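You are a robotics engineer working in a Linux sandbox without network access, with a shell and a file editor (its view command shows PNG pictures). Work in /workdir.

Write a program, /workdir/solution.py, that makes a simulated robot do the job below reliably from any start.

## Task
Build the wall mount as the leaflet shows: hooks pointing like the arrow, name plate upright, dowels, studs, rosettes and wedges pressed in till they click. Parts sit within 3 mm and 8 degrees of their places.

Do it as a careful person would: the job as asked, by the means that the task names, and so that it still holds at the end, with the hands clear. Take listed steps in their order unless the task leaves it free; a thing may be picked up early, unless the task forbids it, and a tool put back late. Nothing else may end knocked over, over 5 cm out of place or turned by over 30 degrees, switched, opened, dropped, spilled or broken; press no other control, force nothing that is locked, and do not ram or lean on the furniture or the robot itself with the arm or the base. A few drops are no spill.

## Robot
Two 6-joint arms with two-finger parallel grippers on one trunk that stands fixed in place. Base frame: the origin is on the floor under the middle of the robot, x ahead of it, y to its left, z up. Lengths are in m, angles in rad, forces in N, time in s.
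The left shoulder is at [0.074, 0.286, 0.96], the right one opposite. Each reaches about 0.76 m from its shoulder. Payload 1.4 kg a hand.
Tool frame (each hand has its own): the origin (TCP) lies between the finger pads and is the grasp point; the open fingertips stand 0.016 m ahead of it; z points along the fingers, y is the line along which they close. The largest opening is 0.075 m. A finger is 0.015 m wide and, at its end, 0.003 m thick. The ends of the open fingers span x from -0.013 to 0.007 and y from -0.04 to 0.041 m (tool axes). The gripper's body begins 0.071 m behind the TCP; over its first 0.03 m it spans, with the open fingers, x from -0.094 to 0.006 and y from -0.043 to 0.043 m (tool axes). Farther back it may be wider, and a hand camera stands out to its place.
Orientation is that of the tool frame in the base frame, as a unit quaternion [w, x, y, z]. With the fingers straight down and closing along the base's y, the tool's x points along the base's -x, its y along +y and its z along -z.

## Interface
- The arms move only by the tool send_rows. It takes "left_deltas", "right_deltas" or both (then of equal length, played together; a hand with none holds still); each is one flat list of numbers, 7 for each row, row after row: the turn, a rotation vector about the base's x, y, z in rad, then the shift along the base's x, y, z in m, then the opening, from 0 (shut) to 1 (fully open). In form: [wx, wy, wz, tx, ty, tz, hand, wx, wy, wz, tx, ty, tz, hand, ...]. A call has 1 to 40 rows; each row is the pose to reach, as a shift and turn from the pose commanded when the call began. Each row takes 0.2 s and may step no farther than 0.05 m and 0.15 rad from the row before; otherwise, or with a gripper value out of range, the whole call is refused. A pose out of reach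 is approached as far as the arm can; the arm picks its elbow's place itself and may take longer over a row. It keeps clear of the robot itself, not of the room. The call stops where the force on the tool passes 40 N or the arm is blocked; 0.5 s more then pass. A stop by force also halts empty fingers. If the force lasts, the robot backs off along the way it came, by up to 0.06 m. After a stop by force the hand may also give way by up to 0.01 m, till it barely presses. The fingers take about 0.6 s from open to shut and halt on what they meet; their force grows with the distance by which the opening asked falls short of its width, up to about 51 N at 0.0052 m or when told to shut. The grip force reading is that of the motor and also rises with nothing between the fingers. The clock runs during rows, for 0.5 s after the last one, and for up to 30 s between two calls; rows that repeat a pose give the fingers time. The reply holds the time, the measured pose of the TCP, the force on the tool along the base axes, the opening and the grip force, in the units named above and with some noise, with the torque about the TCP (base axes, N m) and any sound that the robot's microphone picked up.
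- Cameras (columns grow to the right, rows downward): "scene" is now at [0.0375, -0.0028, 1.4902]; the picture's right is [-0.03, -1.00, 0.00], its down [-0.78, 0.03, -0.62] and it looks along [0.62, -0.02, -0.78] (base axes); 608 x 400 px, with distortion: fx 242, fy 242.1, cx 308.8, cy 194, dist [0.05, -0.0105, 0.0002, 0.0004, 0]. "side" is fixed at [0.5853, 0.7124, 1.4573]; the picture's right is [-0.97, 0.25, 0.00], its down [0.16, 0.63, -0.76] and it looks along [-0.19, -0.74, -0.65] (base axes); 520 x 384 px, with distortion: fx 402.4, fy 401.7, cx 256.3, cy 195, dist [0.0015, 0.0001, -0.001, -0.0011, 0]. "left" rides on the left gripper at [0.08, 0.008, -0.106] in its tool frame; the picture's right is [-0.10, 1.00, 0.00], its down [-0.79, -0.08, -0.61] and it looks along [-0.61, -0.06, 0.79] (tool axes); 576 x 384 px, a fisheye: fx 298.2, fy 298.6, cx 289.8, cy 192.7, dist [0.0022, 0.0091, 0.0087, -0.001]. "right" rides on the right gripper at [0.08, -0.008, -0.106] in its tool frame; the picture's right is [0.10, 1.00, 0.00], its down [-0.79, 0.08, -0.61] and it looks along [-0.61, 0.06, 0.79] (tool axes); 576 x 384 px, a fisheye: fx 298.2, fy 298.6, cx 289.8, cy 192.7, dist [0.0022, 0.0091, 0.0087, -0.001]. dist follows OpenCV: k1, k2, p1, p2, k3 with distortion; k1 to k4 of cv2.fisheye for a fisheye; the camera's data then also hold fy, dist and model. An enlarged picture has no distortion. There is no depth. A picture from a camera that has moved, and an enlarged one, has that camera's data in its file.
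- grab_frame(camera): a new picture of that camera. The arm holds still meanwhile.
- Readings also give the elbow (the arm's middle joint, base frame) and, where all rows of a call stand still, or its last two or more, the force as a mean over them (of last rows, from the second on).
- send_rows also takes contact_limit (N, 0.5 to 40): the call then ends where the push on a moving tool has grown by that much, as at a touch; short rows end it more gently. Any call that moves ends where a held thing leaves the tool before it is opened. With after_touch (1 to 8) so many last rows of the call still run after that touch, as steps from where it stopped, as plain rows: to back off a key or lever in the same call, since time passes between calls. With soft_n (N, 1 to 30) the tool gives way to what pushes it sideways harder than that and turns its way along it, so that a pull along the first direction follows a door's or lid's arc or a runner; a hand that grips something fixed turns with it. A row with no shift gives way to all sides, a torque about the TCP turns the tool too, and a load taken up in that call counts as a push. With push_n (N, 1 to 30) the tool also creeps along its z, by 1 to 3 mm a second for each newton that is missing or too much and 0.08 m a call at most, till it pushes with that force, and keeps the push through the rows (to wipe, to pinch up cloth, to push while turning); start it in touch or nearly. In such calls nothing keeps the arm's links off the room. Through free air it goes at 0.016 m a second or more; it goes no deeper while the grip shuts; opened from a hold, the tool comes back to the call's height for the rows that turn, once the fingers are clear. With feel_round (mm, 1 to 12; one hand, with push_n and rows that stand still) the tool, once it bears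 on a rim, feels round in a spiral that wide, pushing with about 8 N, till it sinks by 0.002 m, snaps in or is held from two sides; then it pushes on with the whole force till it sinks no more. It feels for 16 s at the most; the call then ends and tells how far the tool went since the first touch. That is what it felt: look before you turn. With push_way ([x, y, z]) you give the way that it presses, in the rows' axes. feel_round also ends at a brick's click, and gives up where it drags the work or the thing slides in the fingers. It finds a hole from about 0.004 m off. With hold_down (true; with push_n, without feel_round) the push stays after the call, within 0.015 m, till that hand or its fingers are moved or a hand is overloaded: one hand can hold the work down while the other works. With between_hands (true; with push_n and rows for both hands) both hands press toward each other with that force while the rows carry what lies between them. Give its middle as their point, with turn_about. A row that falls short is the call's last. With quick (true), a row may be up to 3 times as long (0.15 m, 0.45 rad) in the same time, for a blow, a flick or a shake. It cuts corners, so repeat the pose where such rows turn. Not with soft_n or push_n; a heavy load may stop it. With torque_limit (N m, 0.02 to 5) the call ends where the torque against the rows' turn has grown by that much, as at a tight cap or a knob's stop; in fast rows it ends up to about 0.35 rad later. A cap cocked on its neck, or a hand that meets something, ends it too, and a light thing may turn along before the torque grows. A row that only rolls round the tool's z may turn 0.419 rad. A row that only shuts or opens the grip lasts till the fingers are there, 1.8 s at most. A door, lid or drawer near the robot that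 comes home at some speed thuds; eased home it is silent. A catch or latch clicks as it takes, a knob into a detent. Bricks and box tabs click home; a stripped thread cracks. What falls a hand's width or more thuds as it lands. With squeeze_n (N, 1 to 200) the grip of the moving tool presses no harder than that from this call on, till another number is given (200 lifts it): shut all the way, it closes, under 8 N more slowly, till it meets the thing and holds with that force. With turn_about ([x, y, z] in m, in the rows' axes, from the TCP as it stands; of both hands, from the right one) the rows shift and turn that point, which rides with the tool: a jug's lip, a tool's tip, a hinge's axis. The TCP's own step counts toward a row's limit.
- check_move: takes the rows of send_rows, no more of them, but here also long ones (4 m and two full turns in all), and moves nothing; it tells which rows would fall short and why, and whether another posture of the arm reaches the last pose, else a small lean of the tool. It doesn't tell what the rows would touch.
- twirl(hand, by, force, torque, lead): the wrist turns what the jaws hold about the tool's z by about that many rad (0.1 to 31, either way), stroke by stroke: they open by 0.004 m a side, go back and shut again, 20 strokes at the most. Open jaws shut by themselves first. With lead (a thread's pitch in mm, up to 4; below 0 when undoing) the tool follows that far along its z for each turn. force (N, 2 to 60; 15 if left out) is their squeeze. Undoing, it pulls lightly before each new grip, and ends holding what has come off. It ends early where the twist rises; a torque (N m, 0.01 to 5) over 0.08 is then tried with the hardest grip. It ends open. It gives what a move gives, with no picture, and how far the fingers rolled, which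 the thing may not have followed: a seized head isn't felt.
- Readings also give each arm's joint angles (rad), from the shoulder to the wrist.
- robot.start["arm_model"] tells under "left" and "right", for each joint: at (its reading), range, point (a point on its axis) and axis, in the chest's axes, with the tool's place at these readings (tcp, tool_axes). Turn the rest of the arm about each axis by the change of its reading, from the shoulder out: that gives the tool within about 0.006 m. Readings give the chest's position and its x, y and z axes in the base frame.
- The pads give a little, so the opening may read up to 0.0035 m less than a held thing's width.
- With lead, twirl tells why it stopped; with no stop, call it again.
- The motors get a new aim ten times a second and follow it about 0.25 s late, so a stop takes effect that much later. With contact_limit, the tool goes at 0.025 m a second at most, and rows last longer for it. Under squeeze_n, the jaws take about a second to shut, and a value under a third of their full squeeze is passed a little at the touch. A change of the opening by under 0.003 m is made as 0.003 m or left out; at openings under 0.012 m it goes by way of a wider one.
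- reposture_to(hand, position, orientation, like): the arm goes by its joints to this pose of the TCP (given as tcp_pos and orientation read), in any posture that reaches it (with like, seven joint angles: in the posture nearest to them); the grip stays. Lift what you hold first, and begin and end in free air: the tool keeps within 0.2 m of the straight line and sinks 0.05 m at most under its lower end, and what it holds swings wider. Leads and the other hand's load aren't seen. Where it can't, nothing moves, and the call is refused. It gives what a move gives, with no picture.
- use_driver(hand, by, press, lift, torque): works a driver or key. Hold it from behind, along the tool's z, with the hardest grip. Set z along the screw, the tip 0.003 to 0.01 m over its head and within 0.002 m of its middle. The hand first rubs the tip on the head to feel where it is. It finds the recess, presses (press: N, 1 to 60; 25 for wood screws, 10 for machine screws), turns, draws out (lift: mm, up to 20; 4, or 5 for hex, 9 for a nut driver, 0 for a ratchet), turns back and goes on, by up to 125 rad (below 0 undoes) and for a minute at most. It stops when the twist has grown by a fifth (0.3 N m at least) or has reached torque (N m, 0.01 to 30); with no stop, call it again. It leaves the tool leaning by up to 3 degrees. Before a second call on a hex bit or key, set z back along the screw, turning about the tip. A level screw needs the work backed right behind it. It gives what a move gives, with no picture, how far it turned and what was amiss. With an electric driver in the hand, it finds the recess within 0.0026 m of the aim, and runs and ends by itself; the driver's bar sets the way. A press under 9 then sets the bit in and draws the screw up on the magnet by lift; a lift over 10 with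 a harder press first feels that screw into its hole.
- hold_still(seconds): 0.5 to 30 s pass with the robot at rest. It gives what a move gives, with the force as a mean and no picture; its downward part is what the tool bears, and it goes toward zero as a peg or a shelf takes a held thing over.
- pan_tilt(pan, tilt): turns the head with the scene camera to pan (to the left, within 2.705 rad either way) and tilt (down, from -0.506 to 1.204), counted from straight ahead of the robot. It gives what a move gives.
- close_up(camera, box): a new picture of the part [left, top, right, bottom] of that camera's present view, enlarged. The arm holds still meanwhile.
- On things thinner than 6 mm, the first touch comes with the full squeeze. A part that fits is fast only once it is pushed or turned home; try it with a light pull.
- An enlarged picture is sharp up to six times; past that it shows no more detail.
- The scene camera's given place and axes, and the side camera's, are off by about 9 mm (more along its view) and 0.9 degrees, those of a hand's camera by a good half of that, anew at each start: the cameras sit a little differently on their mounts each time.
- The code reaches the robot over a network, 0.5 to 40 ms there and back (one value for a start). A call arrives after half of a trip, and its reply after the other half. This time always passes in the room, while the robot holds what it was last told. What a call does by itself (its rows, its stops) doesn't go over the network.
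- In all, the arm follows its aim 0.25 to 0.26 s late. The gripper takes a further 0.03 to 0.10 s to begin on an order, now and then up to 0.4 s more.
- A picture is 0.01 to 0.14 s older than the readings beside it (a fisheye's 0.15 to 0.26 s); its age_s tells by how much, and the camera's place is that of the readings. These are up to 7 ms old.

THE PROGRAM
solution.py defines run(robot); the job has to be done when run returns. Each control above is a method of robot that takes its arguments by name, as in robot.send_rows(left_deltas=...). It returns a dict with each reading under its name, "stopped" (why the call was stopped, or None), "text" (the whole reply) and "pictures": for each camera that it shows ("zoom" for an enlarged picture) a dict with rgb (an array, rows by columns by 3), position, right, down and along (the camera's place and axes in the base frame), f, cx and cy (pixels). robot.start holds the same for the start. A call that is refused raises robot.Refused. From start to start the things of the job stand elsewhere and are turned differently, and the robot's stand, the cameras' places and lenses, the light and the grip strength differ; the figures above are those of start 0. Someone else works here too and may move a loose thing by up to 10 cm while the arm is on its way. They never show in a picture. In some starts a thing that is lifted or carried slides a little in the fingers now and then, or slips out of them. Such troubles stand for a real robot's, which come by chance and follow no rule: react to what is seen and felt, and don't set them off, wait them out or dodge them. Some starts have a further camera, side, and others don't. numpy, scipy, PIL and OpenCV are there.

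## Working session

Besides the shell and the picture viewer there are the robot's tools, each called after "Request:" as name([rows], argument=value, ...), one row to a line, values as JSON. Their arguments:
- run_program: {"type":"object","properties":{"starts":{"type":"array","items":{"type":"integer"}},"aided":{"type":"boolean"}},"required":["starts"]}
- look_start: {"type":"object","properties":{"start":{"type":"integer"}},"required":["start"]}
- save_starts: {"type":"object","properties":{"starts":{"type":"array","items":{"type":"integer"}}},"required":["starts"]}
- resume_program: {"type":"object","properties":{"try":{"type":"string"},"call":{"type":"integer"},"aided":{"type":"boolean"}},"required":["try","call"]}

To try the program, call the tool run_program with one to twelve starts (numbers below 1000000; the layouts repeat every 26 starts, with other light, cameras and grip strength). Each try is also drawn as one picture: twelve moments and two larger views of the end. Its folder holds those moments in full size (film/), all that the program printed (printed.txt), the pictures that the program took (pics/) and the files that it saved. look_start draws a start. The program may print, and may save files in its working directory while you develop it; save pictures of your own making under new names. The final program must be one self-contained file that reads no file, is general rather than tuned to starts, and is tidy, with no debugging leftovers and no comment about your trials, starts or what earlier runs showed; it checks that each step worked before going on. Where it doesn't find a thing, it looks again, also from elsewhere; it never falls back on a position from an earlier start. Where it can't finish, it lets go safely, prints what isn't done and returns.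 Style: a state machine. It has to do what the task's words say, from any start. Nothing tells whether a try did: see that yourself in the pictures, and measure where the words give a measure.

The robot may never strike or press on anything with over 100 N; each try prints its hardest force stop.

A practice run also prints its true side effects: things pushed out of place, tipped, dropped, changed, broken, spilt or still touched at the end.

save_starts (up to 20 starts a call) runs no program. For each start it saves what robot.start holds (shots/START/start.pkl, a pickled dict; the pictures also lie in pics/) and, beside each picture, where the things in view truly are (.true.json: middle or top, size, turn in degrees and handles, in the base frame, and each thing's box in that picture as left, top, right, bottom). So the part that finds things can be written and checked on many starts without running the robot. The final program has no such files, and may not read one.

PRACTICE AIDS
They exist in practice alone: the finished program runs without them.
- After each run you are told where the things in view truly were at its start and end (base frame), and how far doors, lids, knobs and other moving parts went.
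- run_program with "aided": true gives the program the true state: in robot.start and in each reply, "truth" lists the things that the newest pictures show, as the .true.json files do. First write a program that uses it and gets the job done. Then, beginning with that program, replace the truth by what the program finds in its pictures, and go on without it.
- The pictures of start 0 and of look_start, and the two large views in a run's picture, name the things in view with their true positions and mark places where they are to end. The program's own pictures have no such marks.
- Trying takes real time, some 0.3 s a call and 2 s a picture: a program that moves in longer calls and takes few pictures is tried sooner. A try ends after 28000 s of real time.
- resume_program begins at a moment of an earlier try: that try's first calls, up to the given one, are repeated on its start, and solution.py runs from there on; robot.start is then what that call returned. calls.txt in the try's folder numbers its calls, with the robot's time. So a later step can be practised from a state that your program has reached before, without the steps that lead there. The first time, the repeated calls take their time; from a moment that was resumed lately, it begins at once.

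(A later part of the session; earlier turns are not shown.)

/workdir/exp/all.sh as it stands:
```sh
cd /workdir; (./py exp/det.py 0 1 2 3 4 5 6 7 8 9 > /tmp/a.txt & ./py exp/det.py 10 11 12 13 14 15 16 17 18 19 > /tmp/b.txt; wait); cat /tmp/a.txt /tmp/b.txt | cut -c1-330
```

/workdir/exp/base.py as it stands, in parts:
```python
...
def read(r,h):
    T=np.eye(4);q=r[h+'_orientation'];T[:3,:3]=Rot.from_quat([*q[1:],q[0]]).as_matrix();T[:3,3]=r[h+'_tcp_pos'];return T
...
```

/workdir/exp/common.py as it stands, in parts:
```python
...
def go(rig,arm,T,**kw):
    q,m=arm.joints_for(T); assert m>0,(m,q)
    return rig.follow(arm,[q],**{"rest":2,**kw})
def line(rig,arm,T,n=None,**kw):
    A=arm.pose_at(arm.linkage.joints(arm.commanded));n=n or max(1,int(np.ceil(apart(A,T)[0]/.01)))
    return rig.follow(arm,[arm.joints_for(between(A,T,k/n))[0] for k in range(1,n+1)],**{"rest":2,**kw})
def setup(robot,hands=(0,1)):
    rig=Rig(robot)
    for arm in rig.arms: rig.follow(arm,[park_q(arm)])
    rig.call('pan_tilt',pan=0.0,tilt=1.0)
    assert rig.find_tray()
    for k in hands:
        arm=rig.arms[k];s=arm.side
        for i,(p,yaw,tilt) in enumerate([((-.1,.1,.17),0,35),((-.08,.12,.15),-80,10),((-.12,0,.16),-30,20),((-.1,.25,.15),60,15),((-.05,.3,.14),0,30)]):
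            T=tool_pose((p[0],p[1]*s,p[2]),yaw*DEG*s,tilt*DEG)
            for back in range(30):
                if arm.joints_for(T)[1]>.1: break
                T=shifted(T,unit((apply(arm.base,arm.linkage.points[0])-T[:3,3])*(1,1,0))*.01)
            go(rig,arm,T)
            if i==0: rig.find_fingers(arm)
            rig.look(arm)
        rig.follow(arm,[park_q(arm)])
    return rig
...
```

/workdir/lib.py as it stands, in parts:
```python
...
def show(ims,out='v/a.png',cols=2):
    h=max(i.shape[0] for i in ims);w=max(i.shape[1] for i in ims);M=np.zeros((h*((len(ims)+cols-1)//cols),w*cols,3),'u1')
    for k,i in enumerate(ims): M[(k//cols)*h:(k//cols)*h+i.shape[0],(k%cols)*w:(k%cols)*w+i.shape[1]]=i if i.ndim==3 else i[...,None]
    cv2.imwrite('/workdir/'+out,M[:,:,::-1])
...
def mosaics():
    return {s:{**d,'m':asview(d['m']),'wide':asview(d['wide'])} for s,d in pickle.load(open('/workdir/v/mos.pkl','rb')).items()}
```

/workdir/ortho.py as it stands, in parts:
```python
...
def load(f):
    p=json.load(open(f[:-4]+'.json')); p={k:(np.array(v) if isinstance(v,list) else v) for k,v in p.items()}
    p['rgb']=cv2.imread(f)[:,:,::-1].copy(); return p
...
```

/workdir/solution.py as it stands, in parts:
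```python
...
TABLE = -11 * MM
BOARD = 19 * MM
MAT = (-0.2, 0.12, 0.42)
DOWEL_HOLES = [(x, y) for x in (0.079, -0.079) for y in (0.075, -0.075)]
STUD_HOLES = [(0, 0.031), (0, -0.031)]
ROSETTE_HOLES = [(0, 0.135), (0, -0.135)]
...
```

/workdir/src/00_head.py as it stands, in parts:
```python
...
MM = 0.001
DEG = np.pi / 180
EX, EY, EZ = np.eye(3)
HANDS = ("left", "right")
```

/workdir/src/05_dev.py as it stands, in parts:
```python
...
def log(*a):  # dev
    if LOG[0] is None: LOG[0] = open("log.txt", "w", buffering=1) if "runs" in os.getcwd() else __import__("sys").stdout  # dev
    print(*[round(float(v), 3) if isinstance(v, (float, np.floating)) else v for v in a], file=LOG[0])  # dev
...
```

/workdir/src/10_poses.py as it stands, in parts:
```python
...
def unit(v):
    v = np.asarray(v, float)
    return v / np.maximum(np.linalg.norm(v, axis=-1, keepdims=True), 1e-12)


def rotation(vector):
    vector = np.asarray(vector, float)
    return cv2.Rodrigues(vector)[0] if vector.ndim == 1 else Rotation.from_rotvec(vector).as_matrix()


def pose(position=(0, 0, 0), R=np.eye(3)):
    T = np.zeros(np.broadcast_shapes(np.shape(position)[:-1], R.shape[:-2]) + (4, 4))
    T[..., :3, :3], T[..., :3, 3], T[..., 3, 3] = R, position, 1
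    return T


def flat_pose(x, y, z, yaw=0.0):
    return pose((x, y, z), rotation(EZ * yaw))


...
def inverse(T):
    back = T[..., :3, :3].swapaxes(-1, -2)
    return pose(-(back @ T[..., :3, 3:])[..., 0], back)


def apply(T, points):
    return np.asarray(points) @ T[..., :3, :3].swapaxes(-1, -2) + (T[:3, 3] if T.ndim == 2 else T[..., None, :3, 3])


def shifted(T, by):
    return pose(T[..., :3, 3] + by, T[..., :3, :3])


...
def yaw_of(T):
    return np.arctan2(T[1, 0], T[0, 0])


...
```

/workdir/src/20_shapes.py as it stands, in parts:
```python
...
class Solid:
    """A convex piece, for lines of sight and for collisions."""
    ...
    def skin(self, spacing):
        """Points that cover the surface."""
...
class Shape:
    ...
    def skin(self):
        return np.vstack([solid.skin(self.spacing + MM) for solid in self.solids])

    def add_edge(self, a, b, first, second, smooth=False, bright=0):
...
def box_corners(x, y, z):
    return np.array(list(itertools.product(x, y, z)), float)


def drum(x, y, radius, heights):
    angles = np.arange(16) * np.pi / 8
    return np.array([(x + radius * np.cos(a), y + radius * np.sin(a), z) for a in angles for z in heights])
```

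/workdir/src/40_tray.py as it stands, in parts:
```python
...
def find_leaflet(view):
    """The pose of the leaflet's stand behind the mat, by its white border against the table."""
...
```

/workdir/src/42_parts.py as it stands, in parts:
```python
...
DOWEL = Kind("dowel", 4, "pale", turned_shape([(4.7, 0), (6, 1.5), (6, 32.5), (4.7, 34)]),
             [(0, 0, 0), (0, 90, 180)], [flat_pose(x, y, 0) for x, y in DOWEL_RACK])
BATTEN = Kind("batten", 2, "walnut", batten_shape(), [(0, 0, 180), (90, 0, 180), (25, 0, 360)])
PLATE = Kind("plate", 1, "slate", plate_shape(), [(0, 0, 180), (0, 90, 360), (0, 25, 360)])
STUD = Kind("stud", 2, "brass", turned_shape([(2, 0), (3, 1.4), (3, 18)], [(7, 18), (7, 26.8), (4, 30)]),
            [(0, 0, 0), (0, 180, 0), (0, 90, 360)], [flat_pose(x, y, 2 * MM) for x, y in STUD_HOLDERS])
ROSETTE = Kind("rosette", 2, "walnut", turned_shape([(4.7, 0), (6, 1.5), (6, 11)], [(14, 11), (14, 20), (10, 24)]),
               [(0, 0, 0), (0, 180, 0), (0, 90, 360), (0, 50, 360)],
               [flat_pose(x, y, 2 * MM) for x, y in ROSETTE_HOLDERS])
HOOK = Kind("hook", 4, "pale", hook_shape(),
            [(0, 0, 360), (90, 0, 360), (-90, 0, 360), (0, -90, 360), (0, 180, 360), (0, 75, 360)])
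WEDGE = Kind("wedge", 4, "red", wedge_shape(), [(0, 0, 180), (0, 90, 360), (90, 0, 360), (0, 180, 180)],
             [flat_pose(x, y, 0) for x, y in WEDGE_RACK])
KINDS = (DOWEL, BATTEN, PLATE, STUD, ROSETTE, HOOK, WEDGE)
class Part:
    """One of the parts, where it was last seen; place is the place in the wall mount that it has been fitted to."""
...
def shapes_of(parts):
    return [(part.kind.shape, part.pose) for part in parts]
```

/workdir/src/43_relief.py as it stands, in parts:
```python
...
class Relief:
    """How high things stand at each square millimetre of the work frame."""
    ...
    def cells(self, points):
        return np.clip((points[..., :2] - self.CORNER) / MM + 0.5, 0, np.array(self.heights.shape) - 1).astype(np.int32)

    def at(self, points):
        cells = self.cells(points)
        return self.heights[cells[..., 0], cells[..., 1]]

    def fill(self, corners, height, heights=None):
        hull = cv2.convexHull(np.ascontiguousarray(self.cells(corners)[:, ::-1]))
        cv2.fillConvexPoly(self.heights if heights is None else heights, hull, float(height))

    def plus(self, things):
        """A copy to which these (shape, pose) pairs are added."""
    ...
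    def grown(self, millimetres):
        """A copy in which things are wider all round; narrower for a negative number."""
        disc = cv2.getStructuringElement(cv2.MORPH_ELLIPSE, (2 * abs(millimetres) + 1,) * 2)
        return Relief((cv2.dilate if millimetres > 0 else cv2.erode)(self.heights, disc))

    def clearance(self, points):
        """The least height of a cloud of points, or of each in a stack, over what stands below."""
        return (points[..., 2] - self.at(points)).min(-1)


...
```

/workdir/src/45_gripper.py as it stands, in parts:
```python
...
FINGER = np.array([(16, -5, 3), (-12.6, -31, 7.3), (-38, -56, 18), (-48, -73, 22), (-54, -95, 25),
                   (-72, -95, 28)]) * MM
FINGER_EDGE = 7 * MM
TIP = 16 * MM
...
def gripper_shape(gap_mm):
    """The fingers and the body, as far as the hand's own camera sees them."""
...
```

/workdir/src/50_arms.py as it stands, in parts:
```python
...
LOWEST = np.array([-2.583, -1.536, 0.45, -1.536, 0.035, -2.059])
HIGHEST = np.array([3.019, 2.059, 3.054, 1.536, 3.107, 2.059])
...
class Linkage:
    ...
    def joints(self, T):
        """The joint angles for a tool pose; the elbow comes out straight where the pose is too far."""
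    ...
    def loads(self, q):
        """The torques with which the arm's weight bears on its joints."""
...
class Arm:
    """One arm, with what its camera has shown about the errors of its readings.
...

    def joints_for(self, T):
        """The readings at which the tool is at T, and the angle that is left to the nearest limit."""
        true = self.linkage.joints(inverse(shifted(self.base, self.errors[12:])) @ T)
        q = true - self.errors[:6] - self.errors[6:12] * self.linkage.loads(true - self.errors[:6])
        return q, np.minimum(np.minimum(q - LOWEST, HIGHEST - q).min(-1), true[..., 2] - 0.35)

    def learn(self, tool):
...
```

```bash
cd /workdir
cat > src/46_grips.py <<'E'
# ---------------------------------------------------------------- grips and places

PAD = np.array([(7, 16), (-5, 16), (-28, -9), (7, -9)], np.float32)
PAD_SPOTS = np.array([(3.5, 12.5), (-2.5, 12.5), (1, 11), (0.5, 7), (-2, 2)]) * MM
RETREAT = 40 * MM


class Grips:
    """The ways to hold a kind of part: tool poses in the part's frame, with their widths and their weakness.

    Each pinch is the axis along which the fingers close, the width there, the corners of the faces that the pads
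    may bear on, and the points on which to put the pads. Lengths are in millimetres.
    """

    def __init__(self, kind, pinches):
        poses, widths, holds = [], [], []
        for axis, width, (low, high), anchors in pinches:
            face = box_corners(*[np.arange(a, b + 0.1, 0.7) for a, b in zip(low, high)]) * MM
            face = face[::len(face) // 1500 + 1]
            for anchor, angle, (x, z) in itertools.product(anchors, np.arange(-180, 180, 5) * DEG, PAD_SPOTS):
                along = rotation(axis * angle) @ -EZ
                T = pose(np.array(anchor) * MM, np.column_stack([np.cross(axis, along), axis, along])) @ pose((-x, 0, -z))
                hold = self.hold(apply(inverse(T), face)[:, ::2] / MM)
                if hold > 2.5 and self.fits(kind.shape, T, width * MM):
                    poses.append(T)
                    widths.append(width * MM)
                    holds.append(hold)
        self.poses, self.widths = np.array(poses), np.array(widths)
        self.weakness = np.maximum(1 - np.array(holds) / 13, 0) ** 2 * 1.5

    @staticmethod
    def hold(face):
        """How far the face stretches over the pad, leaving out the pad's border."""
        normals = unit(np.roll(PAD, -1, 0) - PAD) @ [(0, 1), (-1, 0)]
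        covered = face[(face @ normals.T - (PAD * normals).sum(1) > 1.5).all(1)]
        return np.linalg.norm(np.ptp(covered, axis=0)) if len(covered) else 0.0

    @staticmethod
    def fits(shape, T, width):
        """Whether the gripper can come in along its fingers without touching the part."""
        x, y, z = apply(inverse(T), shape.skin).T
        beside = (np.abs(y) > width / 2 + 0.3 * MM) & (z < TIP + 2 * MM) & (x < FINGER_EDGE + 2 * MM) & (
            x > np.interp(-z, -FINGER[:, 0], FINGER[:, 1]) - 3 * MM)
        return not (beside | ((z < -0.05) & (x < 0.02)) | ((z < -0.09) & (x < 0.11))).any()


def along_z(*heights):
    return [(0, 0, z) for z in heights]


PINCHES = {
    DOWEL: [(EY, 12, ((0, 0, 1.5), (0, 0, 32.5)), along_z(17, 23, 29))],
    BATTEN: [(EY, 40, ((-45, 0, 0), (45, 0, 14)), [(x, 0, z) for x in (-15, 0, 15) for z in (7, 10)])],
    PLATE: [(way * EX, 32, ((0, -30, 0), (0, 30, 9)), [(0, y, z) for y in (-12, 0, 12) for z in (5, 7.5)])
            for way in (1, -1)],
    STUD: [(EY, 14, ((0, 0, 18), (0, 0, 26.8)), along_z(21, 23, 25))],
    ROSETTE: [(EY, 28, ((0, 0, 11), (0, 0, 20)), along_z(13.5, 15.5, 17.5))],
    HOOK: [pinch for way in (1, -1) for pinch in (
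        (way * EY, 19, ((-12, 0, 0), (12, 0, 68)), along_z(35, 48, 59)),
        (way * EX, 24, ((0, -9.5, 0), (0, 9.5, 49)), along_z(24, 33)))],
    WEDGE: [(EY, 18, ((-3.5, 0, 9.5), (3.5, 0, 36)), [(0, 0, 22), (0, 0, 31), (-1.5, 0, 33), (-3, 0, 33)]),
            (EX, 7, ((0, -9, 9.5), (0, 9, 36)), along_z(22, 30))]}


@functools.lru_cache(maxsize=None)
def grips_of(kind):
    return Grips(kind, PINCHES[kind])


def is_round(kind):
    return kind.rests[0].period == 0


def alike(kind, T):
    """The poses in which the part would fill the same space as at T, as far as they matter for a grip."""
    spins = [0, np.pi] if kind.rests[0].period < 4 else [0]
    if is_round(kind) and abs(T[2, 2]) > 0.97:
        spins = np.arange(24) * np.pi / 12
    elif is_round(kind):
        T = T @ flat_pose(0, 0, 0, np.arctan2(T[2, 1], T[2, 0]))
    poses = [T @ flat_pose(0, 0, 0, spin) for spin in spins]
    if kind in (DOWEL, BATTEN):
        poses += [U @ pose(2 * kind.shape.middle, rotation(EY * np.pi)) for U in poses]
    return np.array(poses)


class Place:
    """Where a part belongs: its pose there, how far it slides in from above, and whether it clicks."""

    def __init__(self, kind, x, y, z, travel, clicks=False):
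        self.kind, self.pose, self.travel, self.clicks = kind, flat_pose(x, y, z), travel, clicks


SLOTS = [(x, y) for x in (0.041, -0.041) for y in (0.075, -0.075)]
# The leaflet's steps. Within a step, far places come before near ones, whose parts would be in the hand's way.
STAGES = [[Place(DOWEL, x, y, 6 * MM, 13 * MM, True) for x, y in DOWEL_HOLES[:2]],
          [Place(DOWEL, x, y, 6 * MM, 13 * MM, True) for x, y in DOWEL_HOLES[2:]],
          [Place(BATTEN, 0, y, BOARD, 21 * MM) for y in (0.075, -0.075)],
          [Place(PLATE, 0, 0, BOARD, 0)],
          [Place(STUD, x, y, 10 * MM, 18 * MM, True) for x, y in STUD_HOLES],
          [Place(ROSETTE, x, y, 8 * MM, 11 * MM, True) for x, y in ROSETTE_HOLES],
          [Place(HOOK, x + 3.4 * MM, y, BOARD, 14 * MM) for x, y in SLOTS[:2]],
          [Place(HOOK, x + 3.4 * MM, y, BOARD, 14 * MM) for x, y in SLOTS[2:]],
          [Place(WEDGE, x - 12.5 * MM, y, BOARD, 14 * MM, True) for x, y in SLOTS]]
E
cat >> src/45_gripper.py <<'E'


@functools.lru_cache(maxsize=None)
def gripper_points(gap_mm, shut_mm):
    """Points over the gripper, with its fingertips both at this gap and shut to the other one."""
    fingers = [solid.skin(spacing * MM) for solid, spacing in zip(gripper_shape(gap_mm).solids, (3, 6, 9, 9, 12) * 2)]
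    tips = np.vstack([solid.skin(3 * MM) for solid in gripper_shape(shut_mm).solids[0:10:5]])
    return np.vstack([*fingers, tips[tips[:, 2] > 4 * MM], BODY]).astype(np.float32)


BODY = np.vstack([Solid(corners).skin(spacing * MM) for corners, spacing in (
    (box_corners((-0.097, 0.011), (-0.049, 0.049), (-0.1, -0.058)), 12),
    (box_corners((0.0, 0.08), (-0.014, 0.014), (-0.118, -0.094)), 10),
    (np.array([(x, y, z) for x, z in ((0.067, -0.112), (0.088, -0.096), (0.104, -0.117), (0.083, -0.133))
               for y in (-0.023, 0.023)]), 9),
    (drum(-0.044, 0, 0.085, (-0.2, -0.138)), 25))])
E
cat > src/58_planning.py <<'E'
# ---------------------------------------------------------------- planning

# From roomy to tight: the play of each open finger, the room at its side in mm, the room below it, and the cost.
ROOMS = ((7 * MM, 4, 2.5 * MM, 0.0), (4.5 * MM, 2, 1.5 * MM, 0.35), (2.5 * MM, 1, 0.7 * MM, 1.1))
# How unsure it is to put a part down in each of its rests for a new grip; None where that isn't done.
UNSURE = {DOWEL: (0.3, 0.5), BATTEN: (0.2, None, None), PLATE: (0.2, 0.6, None), STUD: (None, 0.8, 0.8),
          ROSETTE: (0.3, 0.3, 0.6, 0.6), HOOK: (0.2, 0.3, 0.3, 0.3, None, None), WEDGE: (0.9, 0.3, None, None)}

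Station = namedtuple("Station", "pose tool play place")
Transfer = namedtuple("Transfer", "arm part width source target cost")


class Surroundings:
    """The things that a hand has to keep clear of."""

    def __init__(self, relief):
        self.relief = relief
        self.grown = [relief.grown(side) for _, side, _, _ in ROOMS]

    def room(self, tools, widths, ways=(0, 0.5, 1)):
        """For each tool pose, the first of ROOMS that it has, also on its way back; len(ROOMS) if none."""
        found = np.full(len(tools), len(ROOMS))
        for width in np.unique(widths):
            chosen = np.flatnonzero(widths == width)
            for k in reversed(range(len(ROOMS))):
                play, _, below, _ = ROOMS[k]
                points = gripper_points(round((width + 2 * play) / MM), round(width / MM))
                for share in ways:
                    poses = (tools[chosen] @ pose(-EZ * RETREAT * share)).astype(np.float32)
                    chosen = chosen[self.grown[k].clearance(apply(poses, points)) > below]
                found[chosen] = k
        return found

    def free_spots(self, radius, count):
        """Level spots with that much room around them, roomiest first, as (x, y, z)."""
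        heights = self.relief.heights[::2, ::2]
        level = (cv2.dilate(heights, None) - cv2.erode(heights, None) < MM) & (heights < BOARD + MM)
        x, y = np.moveaxis(np.moveaxis(np.indices(heights.shape), 0, -1) * 2 * MM + Relief.CORNER, -1, 0)
        level &= (x > MAT[0]) & (x < MAT[1]) & (np.abs(y) < MAT[2] + 0.1)
        room = cv2.distanceTransform(level.astype(np.uint8), cv2.DIST_L2, 3) * 2 * MM
        merit = np.where(room > radius, np.minimum(room, radius + 0.02) - 0.04 * np.hypot(x + 0.1, y) + 1, 0)
        spots = []
        while len(spots) < count and merit.max() > 0:
            best = np.unravel_index(merit.argmax(), merit.shape)
            spots.append((x[best], y[best], heights[best]))
            merit[np.hypot(x - x[best], y - y[best]) < 0.06] = 0
        return spots


def strain(arm, tools):
    """The cost of each tool pose for an arm: infinite out of reach, and rising toward the joints' limits."""
    margin = arm.margin(tools)
    return np.where(margin > 0.06, 0.5 * np.maximum(1 - margin / 0.4, 0) ** 2, np.inf)


class Stop:
    """A pose of a part, with what it costs each arm to hold it there in each grip."""

    def __init__(self, kind, T, arms, toll=0.0, place=None, rise=0.02):
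        grips, poses = grips_of(kind), alike(kind, T)
        self.pose, self.toll, self.place, self.grips = T, toll, place, grips
        up = poses[:, 2, :3]
        level = (np.abs(up @ grips.poses[:, :3, 1].T) < 0.52) & (up @ grips.poses[:, :3, 2].T < -0.4)
        which, self.grip = np.nonzero(level)
        self.poses = poses[which]
        self.tools = self.poses @ grips.poses[self.grip]
        floor = TABLE if place or toll == 0 else apply(T, kind.shape.corners)[:, 2].min()
        self.keep((self.tools[:, 2, :3] @ GRIPPER_CORNERS.T).min(1) + self.tools[:, 2, 3] > floor + 0.7 * MM)
        self.costs = np.array([np.maximum(strain(arm, self.tools), strain(arm, shifted(self.tools, EZ * rise)))
                               for arm in arms]) + 0.3 * (1 - self.tools[:, 2, 2] ** 2) * (2 if place else 1)
        self.rooms = None
        self.tabulate()

    def keep(self, chosen):
        self.grip, self.poses, self.tools = self.grip[chosen], self.poses[chosen], self.tools[chosen]

    def tabulate(self):
        reached = np.isfinite(self.costs).any(0)
        self.keep(reached)
        self.costs = self.costs[:, reached]
        self.rooms = None if self.rooms is None else self.rooms[reached]
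        self.table = np.full((len(self.costs), len(self.grips.poses)), np.inf, np.float32)
        for row, costs in zip(self.table, self.costs):
            np.minimum.at(row, self.grip, costs)

    def check(self, surroundings):
        """Adds what the things around cost; until then, the costs are hopeful."""
        self.rooms = surroundings.room(self.tools, self.grips.widths[self.grip])
        self.costs = self.costs + np.array([room[3] for room in ROOMS] + [np.inf])[self.rooms]
        self.tabulate()

    def station(self, arm_index, grip):
        best = np.where(self.grip == grip, self.costs[arm_index], np.inf).argmin()
        return Station(self.poses[best], self.tools[best], ROOMS[self.rooms[best]][0], self.place)


def stops_between(kind, arms, surroundings):
    """The poses in which a part may be put down to be taken anew."""
    stops = [Stop(kind, T, arms, 0.4) for T in kind.seats
             if surroundings.relief.clearance(apply(T, kind.shape.skin)) > -MM]
    for rest, toll in zip(kind.rests, UNSURE[kind]):
        if toll is not None:
            radius = np.linalg.norm(apply(rest.pose, kind.shape.corners)[:, :2], axis=1).max()
            for spot in surroundings.free_spots(min(radius, 0.045) + 8 * MM, 12):
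                for yaw in np.arange(0, max(rest.period, 0.1) - 0.01, np.pi / 6):
                    T = flat_pose(*spot, yaw) @ rest.pose
                    if surroundings.grown[0].clearance(apply(T, kind.shape.skin)) > -MM:
                        stops.append(Stop(kind, T, arms, toll))
    return stops


def cheapest_route(start, stops, goals, surroundings, most):
    """The cost and the legs (arm's index, grip, stop, next stop) of the best way to a goal in so many legs at most."""
    weakness, nodes = start.grips.weakness + 1, [start, *stops, *goals]
    tolls = np.array([node.toll for node in nodes], np.float32)
    tables = np.array([node.table for node in nodes]).reshape(len(nodes), -1)
    while True:
        left = np.where(np.arange(len(nodes)) > len(stops), tolls, np.inf)
        choices = []
        for _ in range(most):
            ahead = np.flatnonzero(np.isfinite(left))
            onward = tables[ahead] + left[ahead, None]
            totals = tables + (onward.min(0, initial=np.inf) + np.tile(weakness, 2)).astype(np.float32)
            choices.append((totals.argmin(1), ahead[onward.argmin(0)] if len(ahead) else None))
            left = np.where(np.arange(len(nodes)) > len(stops), tolls, totals.min(1) + tolls)
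        if not np.isfinite(left[0]):
            return np.inf, []
        legs, visited = [], [0]
        for holds, targets in reversed(choices):
            if visited[-1] <= len(stops):
                hold = holds[visited[-1]]
                legs.append((*divmod(hold, len(weakness)), nodes[visited[-1]], nodes[targets[hold]]))
                visited.append(targets[hold])
        unchecked = [k for k in set(visited) if nodes[k].rooms is None]
        if not unchecked:
            return left[0], legs
        for k in unchecked:
            nodes[k].check(surroundings)
            tables[k] = nodes[k].table.ravel()


def plan_transfer(part, places, arms, surroundings, most):
    """The first leg of the best way to bring a part to one of the places; None if there is no way."""
    kind = part.kind
    start = Stop(kind, part.pose, arms)
    start.check(surroundings)
    goals = [Stop(kind, shifted(place.pose, EZ * short), arms, short * 120, place, place.travel + 5 * MM - short)
             for place in places for short in ((0, 3 * MM, 6 * MM, 9 * MM) if kind in (WEDGE, ROSETTE) else (0,))
             if short < place.travel - 4 * MM or not short]
    stops = stops_between(kind, arms, surroundings) if most > 1 and len(start.tools) else []
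    cost, legs = cheapest_route(start, stops, goals, surroundings, most)
    if not legs:
        return None
    log("route", kind.name, cost, [(a, (t.pose[:3, 3] / MM).round().tolist(), round(float(t.pose[2, 2]), 1)) for a, _, _, t in legs])  # dev
    arm, grip, source, target = legs[0]
    return Transfer(arms[arm], part, start.grips.widths[grip], source.station(arm, grip), target.station(arm, grip), cost)
E
cat >> src/45_gripper.py <<'E'
GRIPPER_CORNERS = Solid(gripper_points(20, 20)).corners
E
python3 - <<'E'
p='/workdir/src/50_arms.py';t=open(p).read()
t=t.replace('''    def joints_for(self, T):
        """The readings at which the tool is at T, and the angle that is left to the nearest limit."""
        true = self.linkage.joints(inverse(shifted(self.base, self.errors[12:])) @ T)
        q = true - self.errors[:6] - self.errors[6:12] * self.linkage.loads(true - self.errors[:6])
        return q, np.minimum(np.minimum(q - LOWEST, HIGHEST - q).min(-1), true[..., 2] - 0.35)
''','''    def unloaded(self, T):
        """The readings at which the tool would be at T if the joints didn't give."""
        return self.linkage.joints(inverse(shifted(self.base, self.errors[12:])) @ T) - self.errors[:6]

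    def joints_for(self, T):
        """The readings at which the tool is at T."""
        q = self.unloaded(T)
        return q - self.errors[6:12] * self.linkage.loads(q)

    def margin(self, T):
        """The angle that is left to the nearest joint limit with the tool at T; below zero out of reach."""
        q = self.unloaded(T)
        return np.minimum(q - LOWEST, HIGHEST - q).min(-1)
''')
open(p,'w').write(t)
E
sed -i 's/q,m=arm.joints_for(T); assert m>0,(m,q)/q=arm.joints_for(T); assert arm.margin(T)>0,q/; s/k\/n))\[0\]/k\/n))/; s/arm.joints_for(T)\[1\]/arm.margin(T)/' exp/common.py
cat > exp/plan.py <<'E'
from lib import *
import os
M=mosaics();K={k.name:k for k in KINDS}
if not os.environ.get('V'): log.__globals__['LOG'][0]=open('/dev/null','w')
t0=time.time();print({k.name:len(grips_of(k).poses) for k in KINDS},len(gripper_points(20,20)),len(GRIPPER_CORNERS),time.time()-t0)
def desc(T): 
    z=T[:3,2];return '%+.0f/%.0f'%(np.arccos(-z[2])/DEG*np.sign(-T[2,0]+1e-9),np.arctan2(-T[0,1],T[1,1])/DEG)
for s in map(int,sys.argv[1:]):
    t0=time.time();parts=[Part(K[n],T) for n,T in pickle.load(open(f'v/det{s}.pkl','rb'))];arms=[Arm(h) for h in HANDS]
    for a in arms: a.base=inverse(flat_pose(*M[s]['c']))
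    fixed=BARE_TRAY.plus([(LEAFLET,find_leaflet(M[s]['wide']))]);fixed.fill(apply(a.base,box_corners((-.2,.177),(-.44,.44),[0])),.125);fixed.fill(box_corners((-1,1),(-1,-.66),[0]),1)
    out=[]
    for stage in STAGES:
        for it in range(20):
            places=[p for p in stage if not any(q.place is p for q in parts)]
            if not places: break
            loose=[p for p in parts if p.kind is stage[0].kind and p.place is None];best=None
            for most in(1,4):
                P=[]
                for p in loose:
                    r=plan_transfer(p,places,arms,Surroundings(fixed.plus(shapes_of([q for q in parts if q is not p]))),most)
                    if r: P.append(r)
                best=min(P,key=lambda r:r.cost,default=None)
                if best and best.cost<3.6: break
            if best is None:
                out.append('%s:FAIL'%stage[0].kind.name);loose[0].pose=places[0].pose;loose[0].place=places[0];continue
            pl=best.target.place
            out.append('%s%s%s %.1f %s>%s%s'%(best.part.kind.name[0],best.arm.hand[0].upper(),'' if pl else '*',best.cost,desc(best.source.tool),desc(best.target.tool),''.join('!' if q.play<3*MM else '' for q in(best.source,best.target))+('^%.0f'%((best.target.pose[2,3]-pl.pose[2,3])/MM) if pl and pl.kind in(WEDGE,ROSETTE) else '')))
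            best.part.pose=pl.pose if pl else best.target.pose;best.part.place=pl
    print(s,M[s]['c'][:2].round(2),'%.0fs'%(time.time()-t0),len(out),' | '.join(out),flush=True)
E
./py exp/plan.py 11 19 8
```

```text
{'dowel': 1080, 'batten': 1201, 'plate': 4244, 'stud': 1080, 'rosette': 1080, 'hook': 3008, 'wedge': 2160} 1914 49 2.744661569595337
11 [ 0.54 -0.05] 74s 19 dR 1.2 +30/-30>+30/-0 | dR 1.4 +40/30>+40/30 | dR 1.0 +0/0>+0/-0 | dR 1.0 -5/30>-5/-60 | bR 1.0 +10/0>+10/-0 | bL 1.1 +20/0>+20/-0 | pR 1.2 -10/26>-10/-90 | sR 1.9 +20/75>+20/-0 | sL 2.2 -30/-135>-30/-150 | rR 1.6 +0/-0>+0/105^3 | rL 2.3 +50/-50>+0/-135^0 | hL 1.3 +35/67>+35/-0 | hL 1.7 +65/-87>+65/-0 | hL 1.1 +15/95>+15/-0 | hL 1.5 +45/21>+45/-0 | wR 2.0 +40/-0>+40/-0^0 | wR 2.0 +40/-0>+40/-0^0 | wR 2.6 +35/-0>+35/-0!^0 | wR 2.6 +35/-0>+35/-0!^0
19 [ 0.54 -0.  ] 71s 20 dR 1.3 +30/60>+30/15 | dL 1.3 +30/-30>+30/-15 | dR 1.0 +0/-0>+0/75 | dR 1.3 +35/0>+35/-0 | bL 1.1 +15/0>+15/-0 | bR 1.1 +15/0>+15/-0 | pR 1.4 -10/84>-10/-90 | sR 1.9 +20/75>+20/30 | sL 1.9 +20/60>+20/-30 | rL 1.6 -0/-0>+0/-120^3 | rR 1.6 +0/-0>+0/120^3 | hL 1.2 +25/-4>+25/-0 | hR 1.4 +45/110>+45/-0 | hL 1.3 +30/-54>+30/-0 | hL* 2.2 +0/-21>+0/-120 | hR 1.0 +10/60>+10/-0 | wR 2.0 +40/0>+40/-0^0 | wR 2.0 +40/-0>+40/-0^0 | wR 2.6 +35/0>+35/-0!^0 | wR 4.1 +40/-0>+40/-0!^9
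8 [0.59 0.1 ] 58s 22 dL 1.5 +50/-45>+50/-0 | dR 1.7 +50/60>+50/30 | dR 1.5 +45/0>+45/45 | dR* 5.9 +42/-26>+40/120! | dR 2.1 -25/-60>+65/-0 | bL 1.1 +15/-0>+15/-0 | bR 1.4 +40/-0>+40/-0 | pL 1.9 +50/4>+50/-90 | sL 2.0 +20/45>+20/-15 | sR 2.5 +45/-30>+45/15 | rL 1.8 +0/-45>+0/105^3 | rR 2.0 +35/105>+35/-0^3 | hL 1.2 +30/90>+30/-0 | hL 1.5 +45/-3>+45/-0 | hL 1.0 +10/92>+10/-0 | hook:FAIL | wR 2.0 +40/0>+40/-0^0 | wR 2.5 +60/0>+60/-0^0 | wR* 4.6 +15/0>+15/-0 | wL 2.6 +35/-0>+35/-0!^0 | wR* 4.9 +30/1>+30/-0 | wL 2.9 +35/-0>+35/-0!^0
```

```bash
cd /workdir && python3 - <<'E'
p='/workdir/src/45_gripper.py';t=open(p).read()
i=t.index('@functools.lru_cache(maxsize=None)\ndef gripper_points')
t=t[:i]+'''@functools.lru_cache(maxsize=None)
def finger_points(gap_mm, shut_mm):
    """Points on the fingers' lower parts at this gap, and on their tips when shut to the other one."""
    points = []
    for k, z in enumerate(np.r_[16:-12:-2.5, -12:-39:-3.25] * MM):
        far, thick = (np.interp(-z, -FINGER[:, 0], FINGER[:, column]) for column in (1, 2))
        across = np.linspace(far, FINGER_EDGE, 2 if k % 2 else int((FINGER_EDGE - far) / (6 * MM if k else 3 * MM)) + 2)
        inside = [0] + [(shut_mm - gap_mm) * MM / 2] * (k < 5) + [thick / 2] * (k > 8)
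        points += [box_corners(across, [thick], [z]), box_corners(across if k == 0 else across[[0, -1]], inside, [z])]
    points = np.vstack(points) + EY * gap_mm * MM / 2
    return np.vstack([points, points * (1, -1, 1)]).astype(np.float32)


@functools.lru_cache(maxsize=None)
def body_points(gap_mm):
    """Points on the rest of the hand: the fingers' roots, the housing, the camera on its stalk, and the wrist."""
    half = gap_mm * MM / 2
    roots = [(x, side * (half + thick), z) for z, far, thick in FINGER[2:] for x in (far, FINGER_EDGE) for side in (-1, 1)]
    camera = [(x, y, z) for x, z in ((0.067, -0.112), (0.088, -0.096), (0.104, -0.117), (0.083, -0.133))
              for y in (-0.023, 0.023)]
    pieces = ((np.vstack([roots, box_corners((-0.096, 0.009), (-0.047, 0.047), (-0.1, -0.06))]), 13),
              (box_corners((0.0, 0.08), (-0.012, 0.012), (-0.116, -0.096)), 14), (camera, 12),
              (drum(-0.044, 0, 0.085, (-0.17, -0.138)), 35))
    return np.vstack([Solid(corners).skin(spacing * MM) for corners, spacing in pieces]).astype(np.float32)


GRIPPER_CORNERS = Solid(np.vstack([finger_points(20, 20), body_points(20)])).corners
'''
open(p,'w').write(t)
p='/workdir/src/58_planning.py';t=open(p).read()
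i=t.index('    def room(');j=t.index('    def free_spots')
t=t[:i]+'''    def room(self, tools, widths):
        """For each tool pose, the first of ROOMS that it has, also on its way back; len(ROOMS) if none."""
        def clear(chosen, k, points, shares):
            for share in shares:
                poses = (tools[chosen] @ pose(-EZ * RETREAT * share)).astype(np.float32)
                chosen = chosen[self.grown[k].clearance(apply(poses, points)) > ROOMS[k][2]]
            return chosen

        found = np.full(len(tools), len(ROOMS))
        for width in np.unique(widths):
            chosen = np.flatnonzero(widths == width)
            for k in reversed(range(len(ROOMS))):
                gap = round((width + 2 * ROOMS[k][0]) / MM)
                chosen = clear(chosen, k, finger_points(gap, round(width / MM)), (0, 0.5))
                if k == len(ROOMS) - 1:
                    chosen = clear(chosen, 0, body_points(gap + 6), (0, 0.5, 1))
                found[chosen] = k
        return found

'''+t[j:]
open(p,'w').write(t)
p='/workdir/src/43_relief.py';t=open(p).read()
t=t.replace('''        return np.clip((points[..., :2] - self.CORNER) / MM + 0.5, 0, np.array(self.heights.shape) - 1).astype(np.int32)

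    def at(self, points):
        cells = self.cells(points)
        return self.heights[cells[..., 0], cells[..., 1]]
''','''        return np.clip((points[..., :2] - self.CORNER) / MM + 0.5, 0, np.array(self.heights.shape) - 1).astype(np.int32)

    def at(self, points):
        row, column = ((points[..., k] * 1000 + (0.5 - float(self.CORNER[k]) * 1000)).astype(np.int32) for k in (0, 1))
        return self.heights.take(row * self.heights.shape[1] + column, mode="clip")
''')
open(p,'w').write(t)
p='/workdir/src/46_grips.py';t=open(p).read()
t=t.replace("[(0, y, z) for y in (-12, 0, 12) for z in (5, 7.5)]","[(0, y, z) for y in (-8, 8) for z in (5, 7.5)]")
open(p,'w').write(t)
p='/workdir/exp/plan.py';t=open(p).read()
t=t.replace("len(gripper_points(20,20))","len(finger_points(20,12)),len(body_points(20))").replace("                    if r: P.append(r)\n","                    if r: P.append(r)\n                    if r and r.cost<(2.1 if most==1 else 3.6): break\n")
open(p,'w').write(t)
E
./py -m cProfile -s tottime exp/plan.py 8 | head -24 | cut -c1-200
```

```text
{'dowel': 1080, 'batten': 1201, 'plate': 2880, 'stud': 1080, 'rosette': 1080, 'hook': 3008, 'wedge': 2160} 378 415 46 4.505252838134766
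8 [0.59 0.1 ] 9s 22 dL 1.5 +50/-45>+50/-0 | dR 1.7 +50/60>+50/30 | dR 1.5 +45/0>+45/45 | dR* 5.9 +42/-26>+40/120! | dR 2.1 -25/-60>+65/-0 | bL 1.1 +15/-0>+15/-0 | bR 1.4 +40/-0>+40/-0 | pL 1.9 +50/4>+
         4829050 function calls (4812811 primitive calls) in 14.379 seconds

   Ordered by: internal time

   ncalls  tottime  percall  cumtime  percall filename:lineno(function)
    33480    2.157    0.000    2.178    0.000 10_poses.py:33(apply)
   126710    1.443    0.000    1.443    0.000 {method 'reduce' of 'numpy.ufunc' objects}
     3736    0.762    0.000    1.851    0.000 50_arms.py:36(joints)
     7347    0.527    0.000    0.635    0.000 43_relief.py:14(<genexpr>)
     2449    0.509    0.000    0.509    0.000 {method 'take' of 'numpy.ndarray' objects}
    14040    0.445    0.000    1.426    0.000 46_grips.py:31(hold)
    21603    0.391    0.000    1.233    0.000 numeric.py:1556(cross)
        2    0.373    0.186    0.456    0.228 30_views.py:26(project)
        7    0.351    0.050    4.503    0.643 46_grips.py:15(__init__)
    14040    0.350    0.000    0.992    0.000 46_grips.py:38(fits)
        8    0.347    0.043    0.396    0.049 58_planning.py:39(free_spots)
   146447    0.318    0.000    0.495    0.000 numeric.py:1420(normalize_axis_tuple)
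    72143    0.305    0.000    0.705    0.000 10_poses.py:13(pose)
      116    0.291    0.003    0.291    0.003 {dilate}
      934    0.271    0.000    3.275    0.004 58_planning.py:64(__init__)
    66187    0.209    0.000    0.756    0.000 numeric.py:1482(moveaxis)
     2449    0.204    0.000    1.556    0.001 43_relief.py:47(clearance)
```

```bash
cd /workdir && (./py exp/plan.py 0 1 2 3 4 5 6 7 8 9 > /tmp/a.txt & ./py exp/plan.py 10 11 12 13 14 15 16 17 18 19 > /tmp/b.txt; wait); python3 - <<'E'
import re
for l in open('/tmp/a.txt').read().split('\n')+open('/tmp/b.txt').read().split('\n'):
    if not l or l[0]=='{': continue
    m=re.match(r'(.*?s \d+) (.*)',l);it=m[2].split(' | ')
    print(m[1],' | '.join(x for x in it if 'FAIL' in x or float(x.split()[1])>(4.0 if '*' in x else 2.9) or ('!' in x and x[0]!='w')))
E
```

```text
0 [ 0.54 -0.05] 11s 22 rR* 6.1 -0/-0>+0/-0 | rR* 4.6 -35/135>+55/90 | wR 3.1 +40/0>+40/-0^9 | wR 3.1 +40/-0>+40/-0^9
1 [ 0.49 -0.  ] 9s 22 wR 3.1 +40/-0>+40/-0^9 | wR* 4.5 -0/-0>+0/-0 | wR 3.1 +40/-0>+40/-0^9
2 [0.54 0.05] 12s 24 dR* 4.1 +0/-1>+0/30 | hL* 4.1 +10/59>+10/90 | wR 3.1 +40/0>+40/-0^9 | wR* 5.0 -0/0>+0/-30 | wL 3.1 +40/-30>+40/-0^9
3 [ 0.49 -0.1 ] 14s 24 wR 3.1 +40/-0>+40/-0^9 | wR 3.1 +40/-0>+40/-0^9
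4 [0.54 0.05] 8s 21 batten:FAIL | rR* 4.8 +55/30>-35/90 | wR 3.1 +40/0>+40/-0^9 | wR* 5.0 -0/-0>+0/-30 | wL 3.1 +40/-30>+40/-0^9
5 [0.59 0.1 ] 10s 24 wR* 5.0 -0/0>+0/90 | wL 3.1 +40/-90>+40/-0^9 | wR* 5.0 +15/0>+15/-0 | wL 3.1 +40/-0>+40/-0^9
6 [0.44 0.05] 12s 23 dR* 4.8 +20/5>+20/60 | wR* 4.5 -0/-0>+0/-0 | wR 3.1 +40/-0>+40/-0^9 | wR* 4.5 -0/-0>+0/-0 | wR 3.1 +40/-0>+40/-0^9
7 [ 0.54 -0.05] 7s 21 hook:FAIL | wR 3.1 +40/-0>+40/-0^9 | wR 3.1 +40/-0>+40/-0^9
8 [0.59 0.1 ] 9s 22 dR* 5.9 +42/-26>+40/120! | hook:FAIL | wR* 5.0 -0/0>+0/90 | wL 3.1 +40/-90>+40/-0^9 | wR* 5.0 +15/0>+15/-0 | wL 3.1 +40/-0>+40/-0^9
9 [0.59 0.05] 9s 23 rL* 4.3 +30/-8>+30/-90 | wR 3.1 +40/0>+40/-0^9 | wR* 5.0 -0/0>+0/120 | wL 3.1 +40/-60>+40/-0^9
10 [0.54 0.05] 11s 23 batten:FAIL | wR 3.1 +40/-0>+40/-0^9 | wR* 5.0 -0/0>+0/-30 | wL 3.1 +40/-30>+40/-0^9
11 [ 0.54 -0.05] 5s 19 wR 3.1 +40/-0>+40/-0^9 | wR 3.1 +40/-0>+40/-0^9
12 [ 0.59 -0.1 ] 5s 20 hook:FAIL | wR 3.1 +40/-0>+40/-0^9 | wR 3.1 +40/-0>+40/-0^9
13 [ 0.54 -0.  ] 7s 21 wR 3.1 +40/-0>+40/-0^9 | wR 3.4 +40/-0>+40/-0^9
14 [0.49 0.05] 9s 22 plate:FAIL | wR 3.1 +40/0>+40/-0^9 | wR* 5.0 -0/-0>+0/90 | wL 3.1 +40/-90>+40/-0^9
15 [ 0.49 -0.  ] 7s 21 wR 3.1 +40/-0>+40/-0^9 | wR* 4.5 -0/-0>+0/-0 | wR 3.1 +40/-0>+40/-0^9
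16 [0.44 0.1 ] 8s 21 wR* 4.5 -0/-0>+0/-0 | wR 3.1 +40/-0>+40/-0^9 | wR* 5.0 -0/-0>+0/90 | wL 3.1 +40/-90>+40/-0^9
17 [0.49 0.05] 7s 21 wR 3.1 +40/0>+40/-0^9 | wR* 5.0 -0/-0>+0/90 | wL 3.1 +40/-90>+40/-0^9
18 [0.44 0.05] 13s 24 wR* 4.5 -0/-0>+0/-0 | wR 3.1 +40/-0>+40/-0^9 | wR* 4.5 -0/-0>+0/-0 | wR 3.1 +40/-0>+40/-0^9
19 [ 0.54 -0.  ] 6s 20 wR 3.1 +40/0>+40/-0^9 | wR 3.4 +40/-0>+40/-0^9
```

```bash
cd /workdir && python3 - <<'E'
p='/workdir/exp/plan.py';t=open(p).read()
t=t.replace("            if best is None:\n","""            if best is None:
                for p in loose:
                    st=Stop(p.kind,p.pose,arms);a=np.isfinite(st.costs).sum(1);d0=[desc(T) for T in st.tools[::len(st.tools)//8+1]];st.check(Surroundings(fixed.plus(shapes_of([q for q in parts if q is not p]))))
                    print('  ',p.kind.name,(p.middle/MM).round(),p.pose[:3,2].round(2),round(yaw_of(p.pose)/DEG),a,np.isfinite(st.costs).sum(1),d0,[desc(T) for T in st.tools[::len(st.tools)//8+1]])
""")
open(p,'w').write(t)
E
./py exp/plan.py 4 10 7 8 12 14 | grep '^  '; cat > /tmp/s.py <<'E'
from lib import *
show([cv2.resize(cv2.imread(f'/tmp/det{s}.png')[:,:,::-1],None,fx=.5,fy=.5,interpolation=cv2.INTER_AREA)[30:430,0:430] for s in (4,7,8,12)],cols=4)
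E
./py /tmp/s.py
```

```text
   batten [111. 384.   7.] [0. 0. 1.] 93 [0 0] [0 0] [] []
   batten [ 90. 413.   7.] [0. 0. 1.] 85 [0 0] [0 0] [] []
   hook [107. 375.  35.] [ 0. -0.  1.] 75 [0 0] [0 0] [] []
   hook [ 72. 388.  35.] [-0.  0.  1.] 111 [0 0] [0 0] [] []
   hook [ 75. 362.  35.] [ 0. -0.  1.] 105 [0 0] [0 0] [] []
   plate [-210.  -81.    1.] [-0.48  0.    0.88] -180 [292 300] [0 0] ['+56/90', '+56/90', '+56/-90', '+56/-90', '+41/-90', '+32/-90', '+32/90', '+32/90'] []
```

View /workdir/v/a.png

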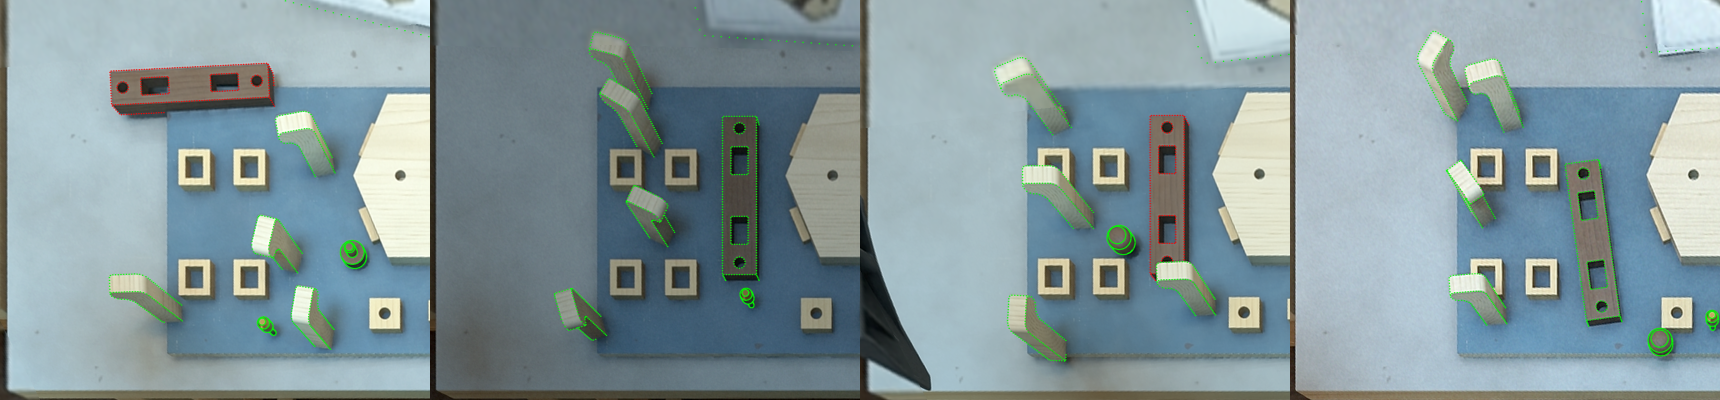

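```bash
cd /workdir && python3 - <<'E'
p='/workdir/src/20_shapes.py';t=open(p).read()
t=t.replace('''        return np.vstack([solid.skin(self.spacing + MM) for solid in self.solids])
''','''        points = np.vstack([solid.skin(self.spacing + MM) for solid in self.solids])
        for mouth in self.mouths:
            points = points[~((points > mouth.min(0)) & (points < mouth.max(0)))[:, :2].all(1)]
        return np.vstack([points, self.edges[:, :3]]) if self.mouths else points
''')
open(p,'w').write(t)
p='/workdir/src/46_grips.py';t=open(p).read()
t=t.replace('''        beside = (np.abs(y) > width / 2 + 0.3 * MM) & (z < TIP + 2 * MM) & (x < FINGER_EDGE + 2 * MM) & (
            x > np.interp(-z, -FINGER[:, 0], FINGER[:, 1]) - 3 * MM)
''','''        far, thick = (np.interp(-z, -FINGER[:, 0], FINGER[:, column]) for column in (1, 2))
        beside = (np.abs(y) > width / 2 + 0.3 * MM) & (np.abs(y) < width / 2 + thick + 0.01)
        beside &= (z < TIP + 2 * MM) & (x < FINGER_EDGE + 2 * MM) & (x > far - 3 * MM)
''')
t=t.replace('''for z in (7, 10)])],''','''for z in (7, 10)]),
             (EX, 49.2, ((0, -10, 0), (0, 10, 14)), [(0, y, z) for y in (-2.5, 0, 2.5) for z in (9, 12)])],''')
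t=t.replace('''along_z(24, 33)))],''','''along_z(24, 33)),
        (way * EX, 40, ((8, -9.5, 58), (8, 9.5, 62)), [(8, 0, 58)]))],''')
open(p,'w').write(t)
p='/workdir/src/45_gripper.py';t=open(p).read()
t=t.replace("(drum(-0.044, 0, 0.085, (-0.17, -0.138)), 35))","(drum(-0.044, 0, 0.034, (-0.2, -0.1)), 22))")
t=t.replace('''GRIPPER_CORNERS =''','''def wrist_points(tools):
    """Points under the wrist's motor, which stands out forward however the hand is rolled."""
    along = tools[..., :3, 2]
    middle = tools[..., :3, :] @ np.array([-0.044, 0, -0.166, 1]) + 0.06 * unit(EX - along[..., :1] * along)
    return middle[..., None, :] + np.vstack([drum(0, 0, 0.05, [-0.015]), drum(0, 0, 0.025, [-0.042])[::2]])


GRIPPER_CORNERS =''')
open(p,'w').write(t)
p='/workdir/src/58_planning.py';t=open(p).read()
t=t.replace('''            chosen = np.flatnonzero(widths == width)
''','''            chosen = np.flatnonzero((widths == width) & (self.grown[0].clearance(wrist_points(tools)) > 0))
''')
open(p,'w').write(t)
E
cat > exp/planall.sh <<'E'
cd /workdir; (./py exp/plan.py 0 1 2 3 4 5 6 7 8 9 > /tmp/a.txt & ./py exp/plan.py 10 11 12 13 14 15 16 17 18 19 > /tmp/b.txt; wait); python3 - <<'F'
import re
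for l in open('/tmp/a.txt').read().split('\n')+open('/tmp/b.txt').read().split('\n'):
    if not l or l[0]=='{': continue
    m=re.match(r'(.*?s \d+) (.*)',l)
    if l[0]==' ': print(l);continue
    it=m[2].split(' | ')
    print(m[1],' | '.join(x for x in it if x[0]!='w' and('FAIL' in x or float(x.split()[1])>(4.0 if '*' in x else 2.9) or '!' in x)))
F
E
bash exp/planall.sh
```

```text
0 [ 0.54 -0.05] 10s 21 rR* 5.9 -0/-0>+0/-0 | rL* 4.3 +55/-0>-35/60
1 [ 0.49 -0.  ] 9s 22 
2 [0.54 0.05] 10s 23 dR* 4.1 +0/-1>+0/30
3 [ 0.49 -0.1 ] 13s 23 
4 [0.54 0.05] 7s 21 rR* 4.8 +55/30>-35/90
5 [0.59 0.1 ] 9s 23 
6 [0.44 0.05] 11s 22 dR* 4.8 +20/5>+20/60
7 [ 0.54 -0.05] 8s 21 
8 [0.59 0.1 ] 8s 22 dR* 5.9 +42/-26>+40/120!
9 [0.59 0.05] 8s 22 rL* 4.3 +30/-8>+30/-90
10 [0.54 0.05] 7s 21 
11 [ 0.54 -0.05] 5s 19 
12 [ 0.59 -0.1 ] 5s 20 
13 [ 0.54 -0.  ] 8s 21 
   plate [-210.  -81.    1.] [-0.48  0.    0.88] -180 [292 300] [0 0] ['+56/90', '+56/90', '+56/-90', '+56/-90', '+41/-90', '+32/-90', '+32/90', '+32/90'] []
14 [0.49 0.05] 10s 22 plate:FAIL
15 [ 0.49 -0.  ] 6s 20 
16 [0.44 0.1 ] 8s 21 
17 [0.49 0.05] 7s 21 
18 [0.44 0.05] 13s 24 
19 [ 0.54 -0.  ] 5s 19 
```

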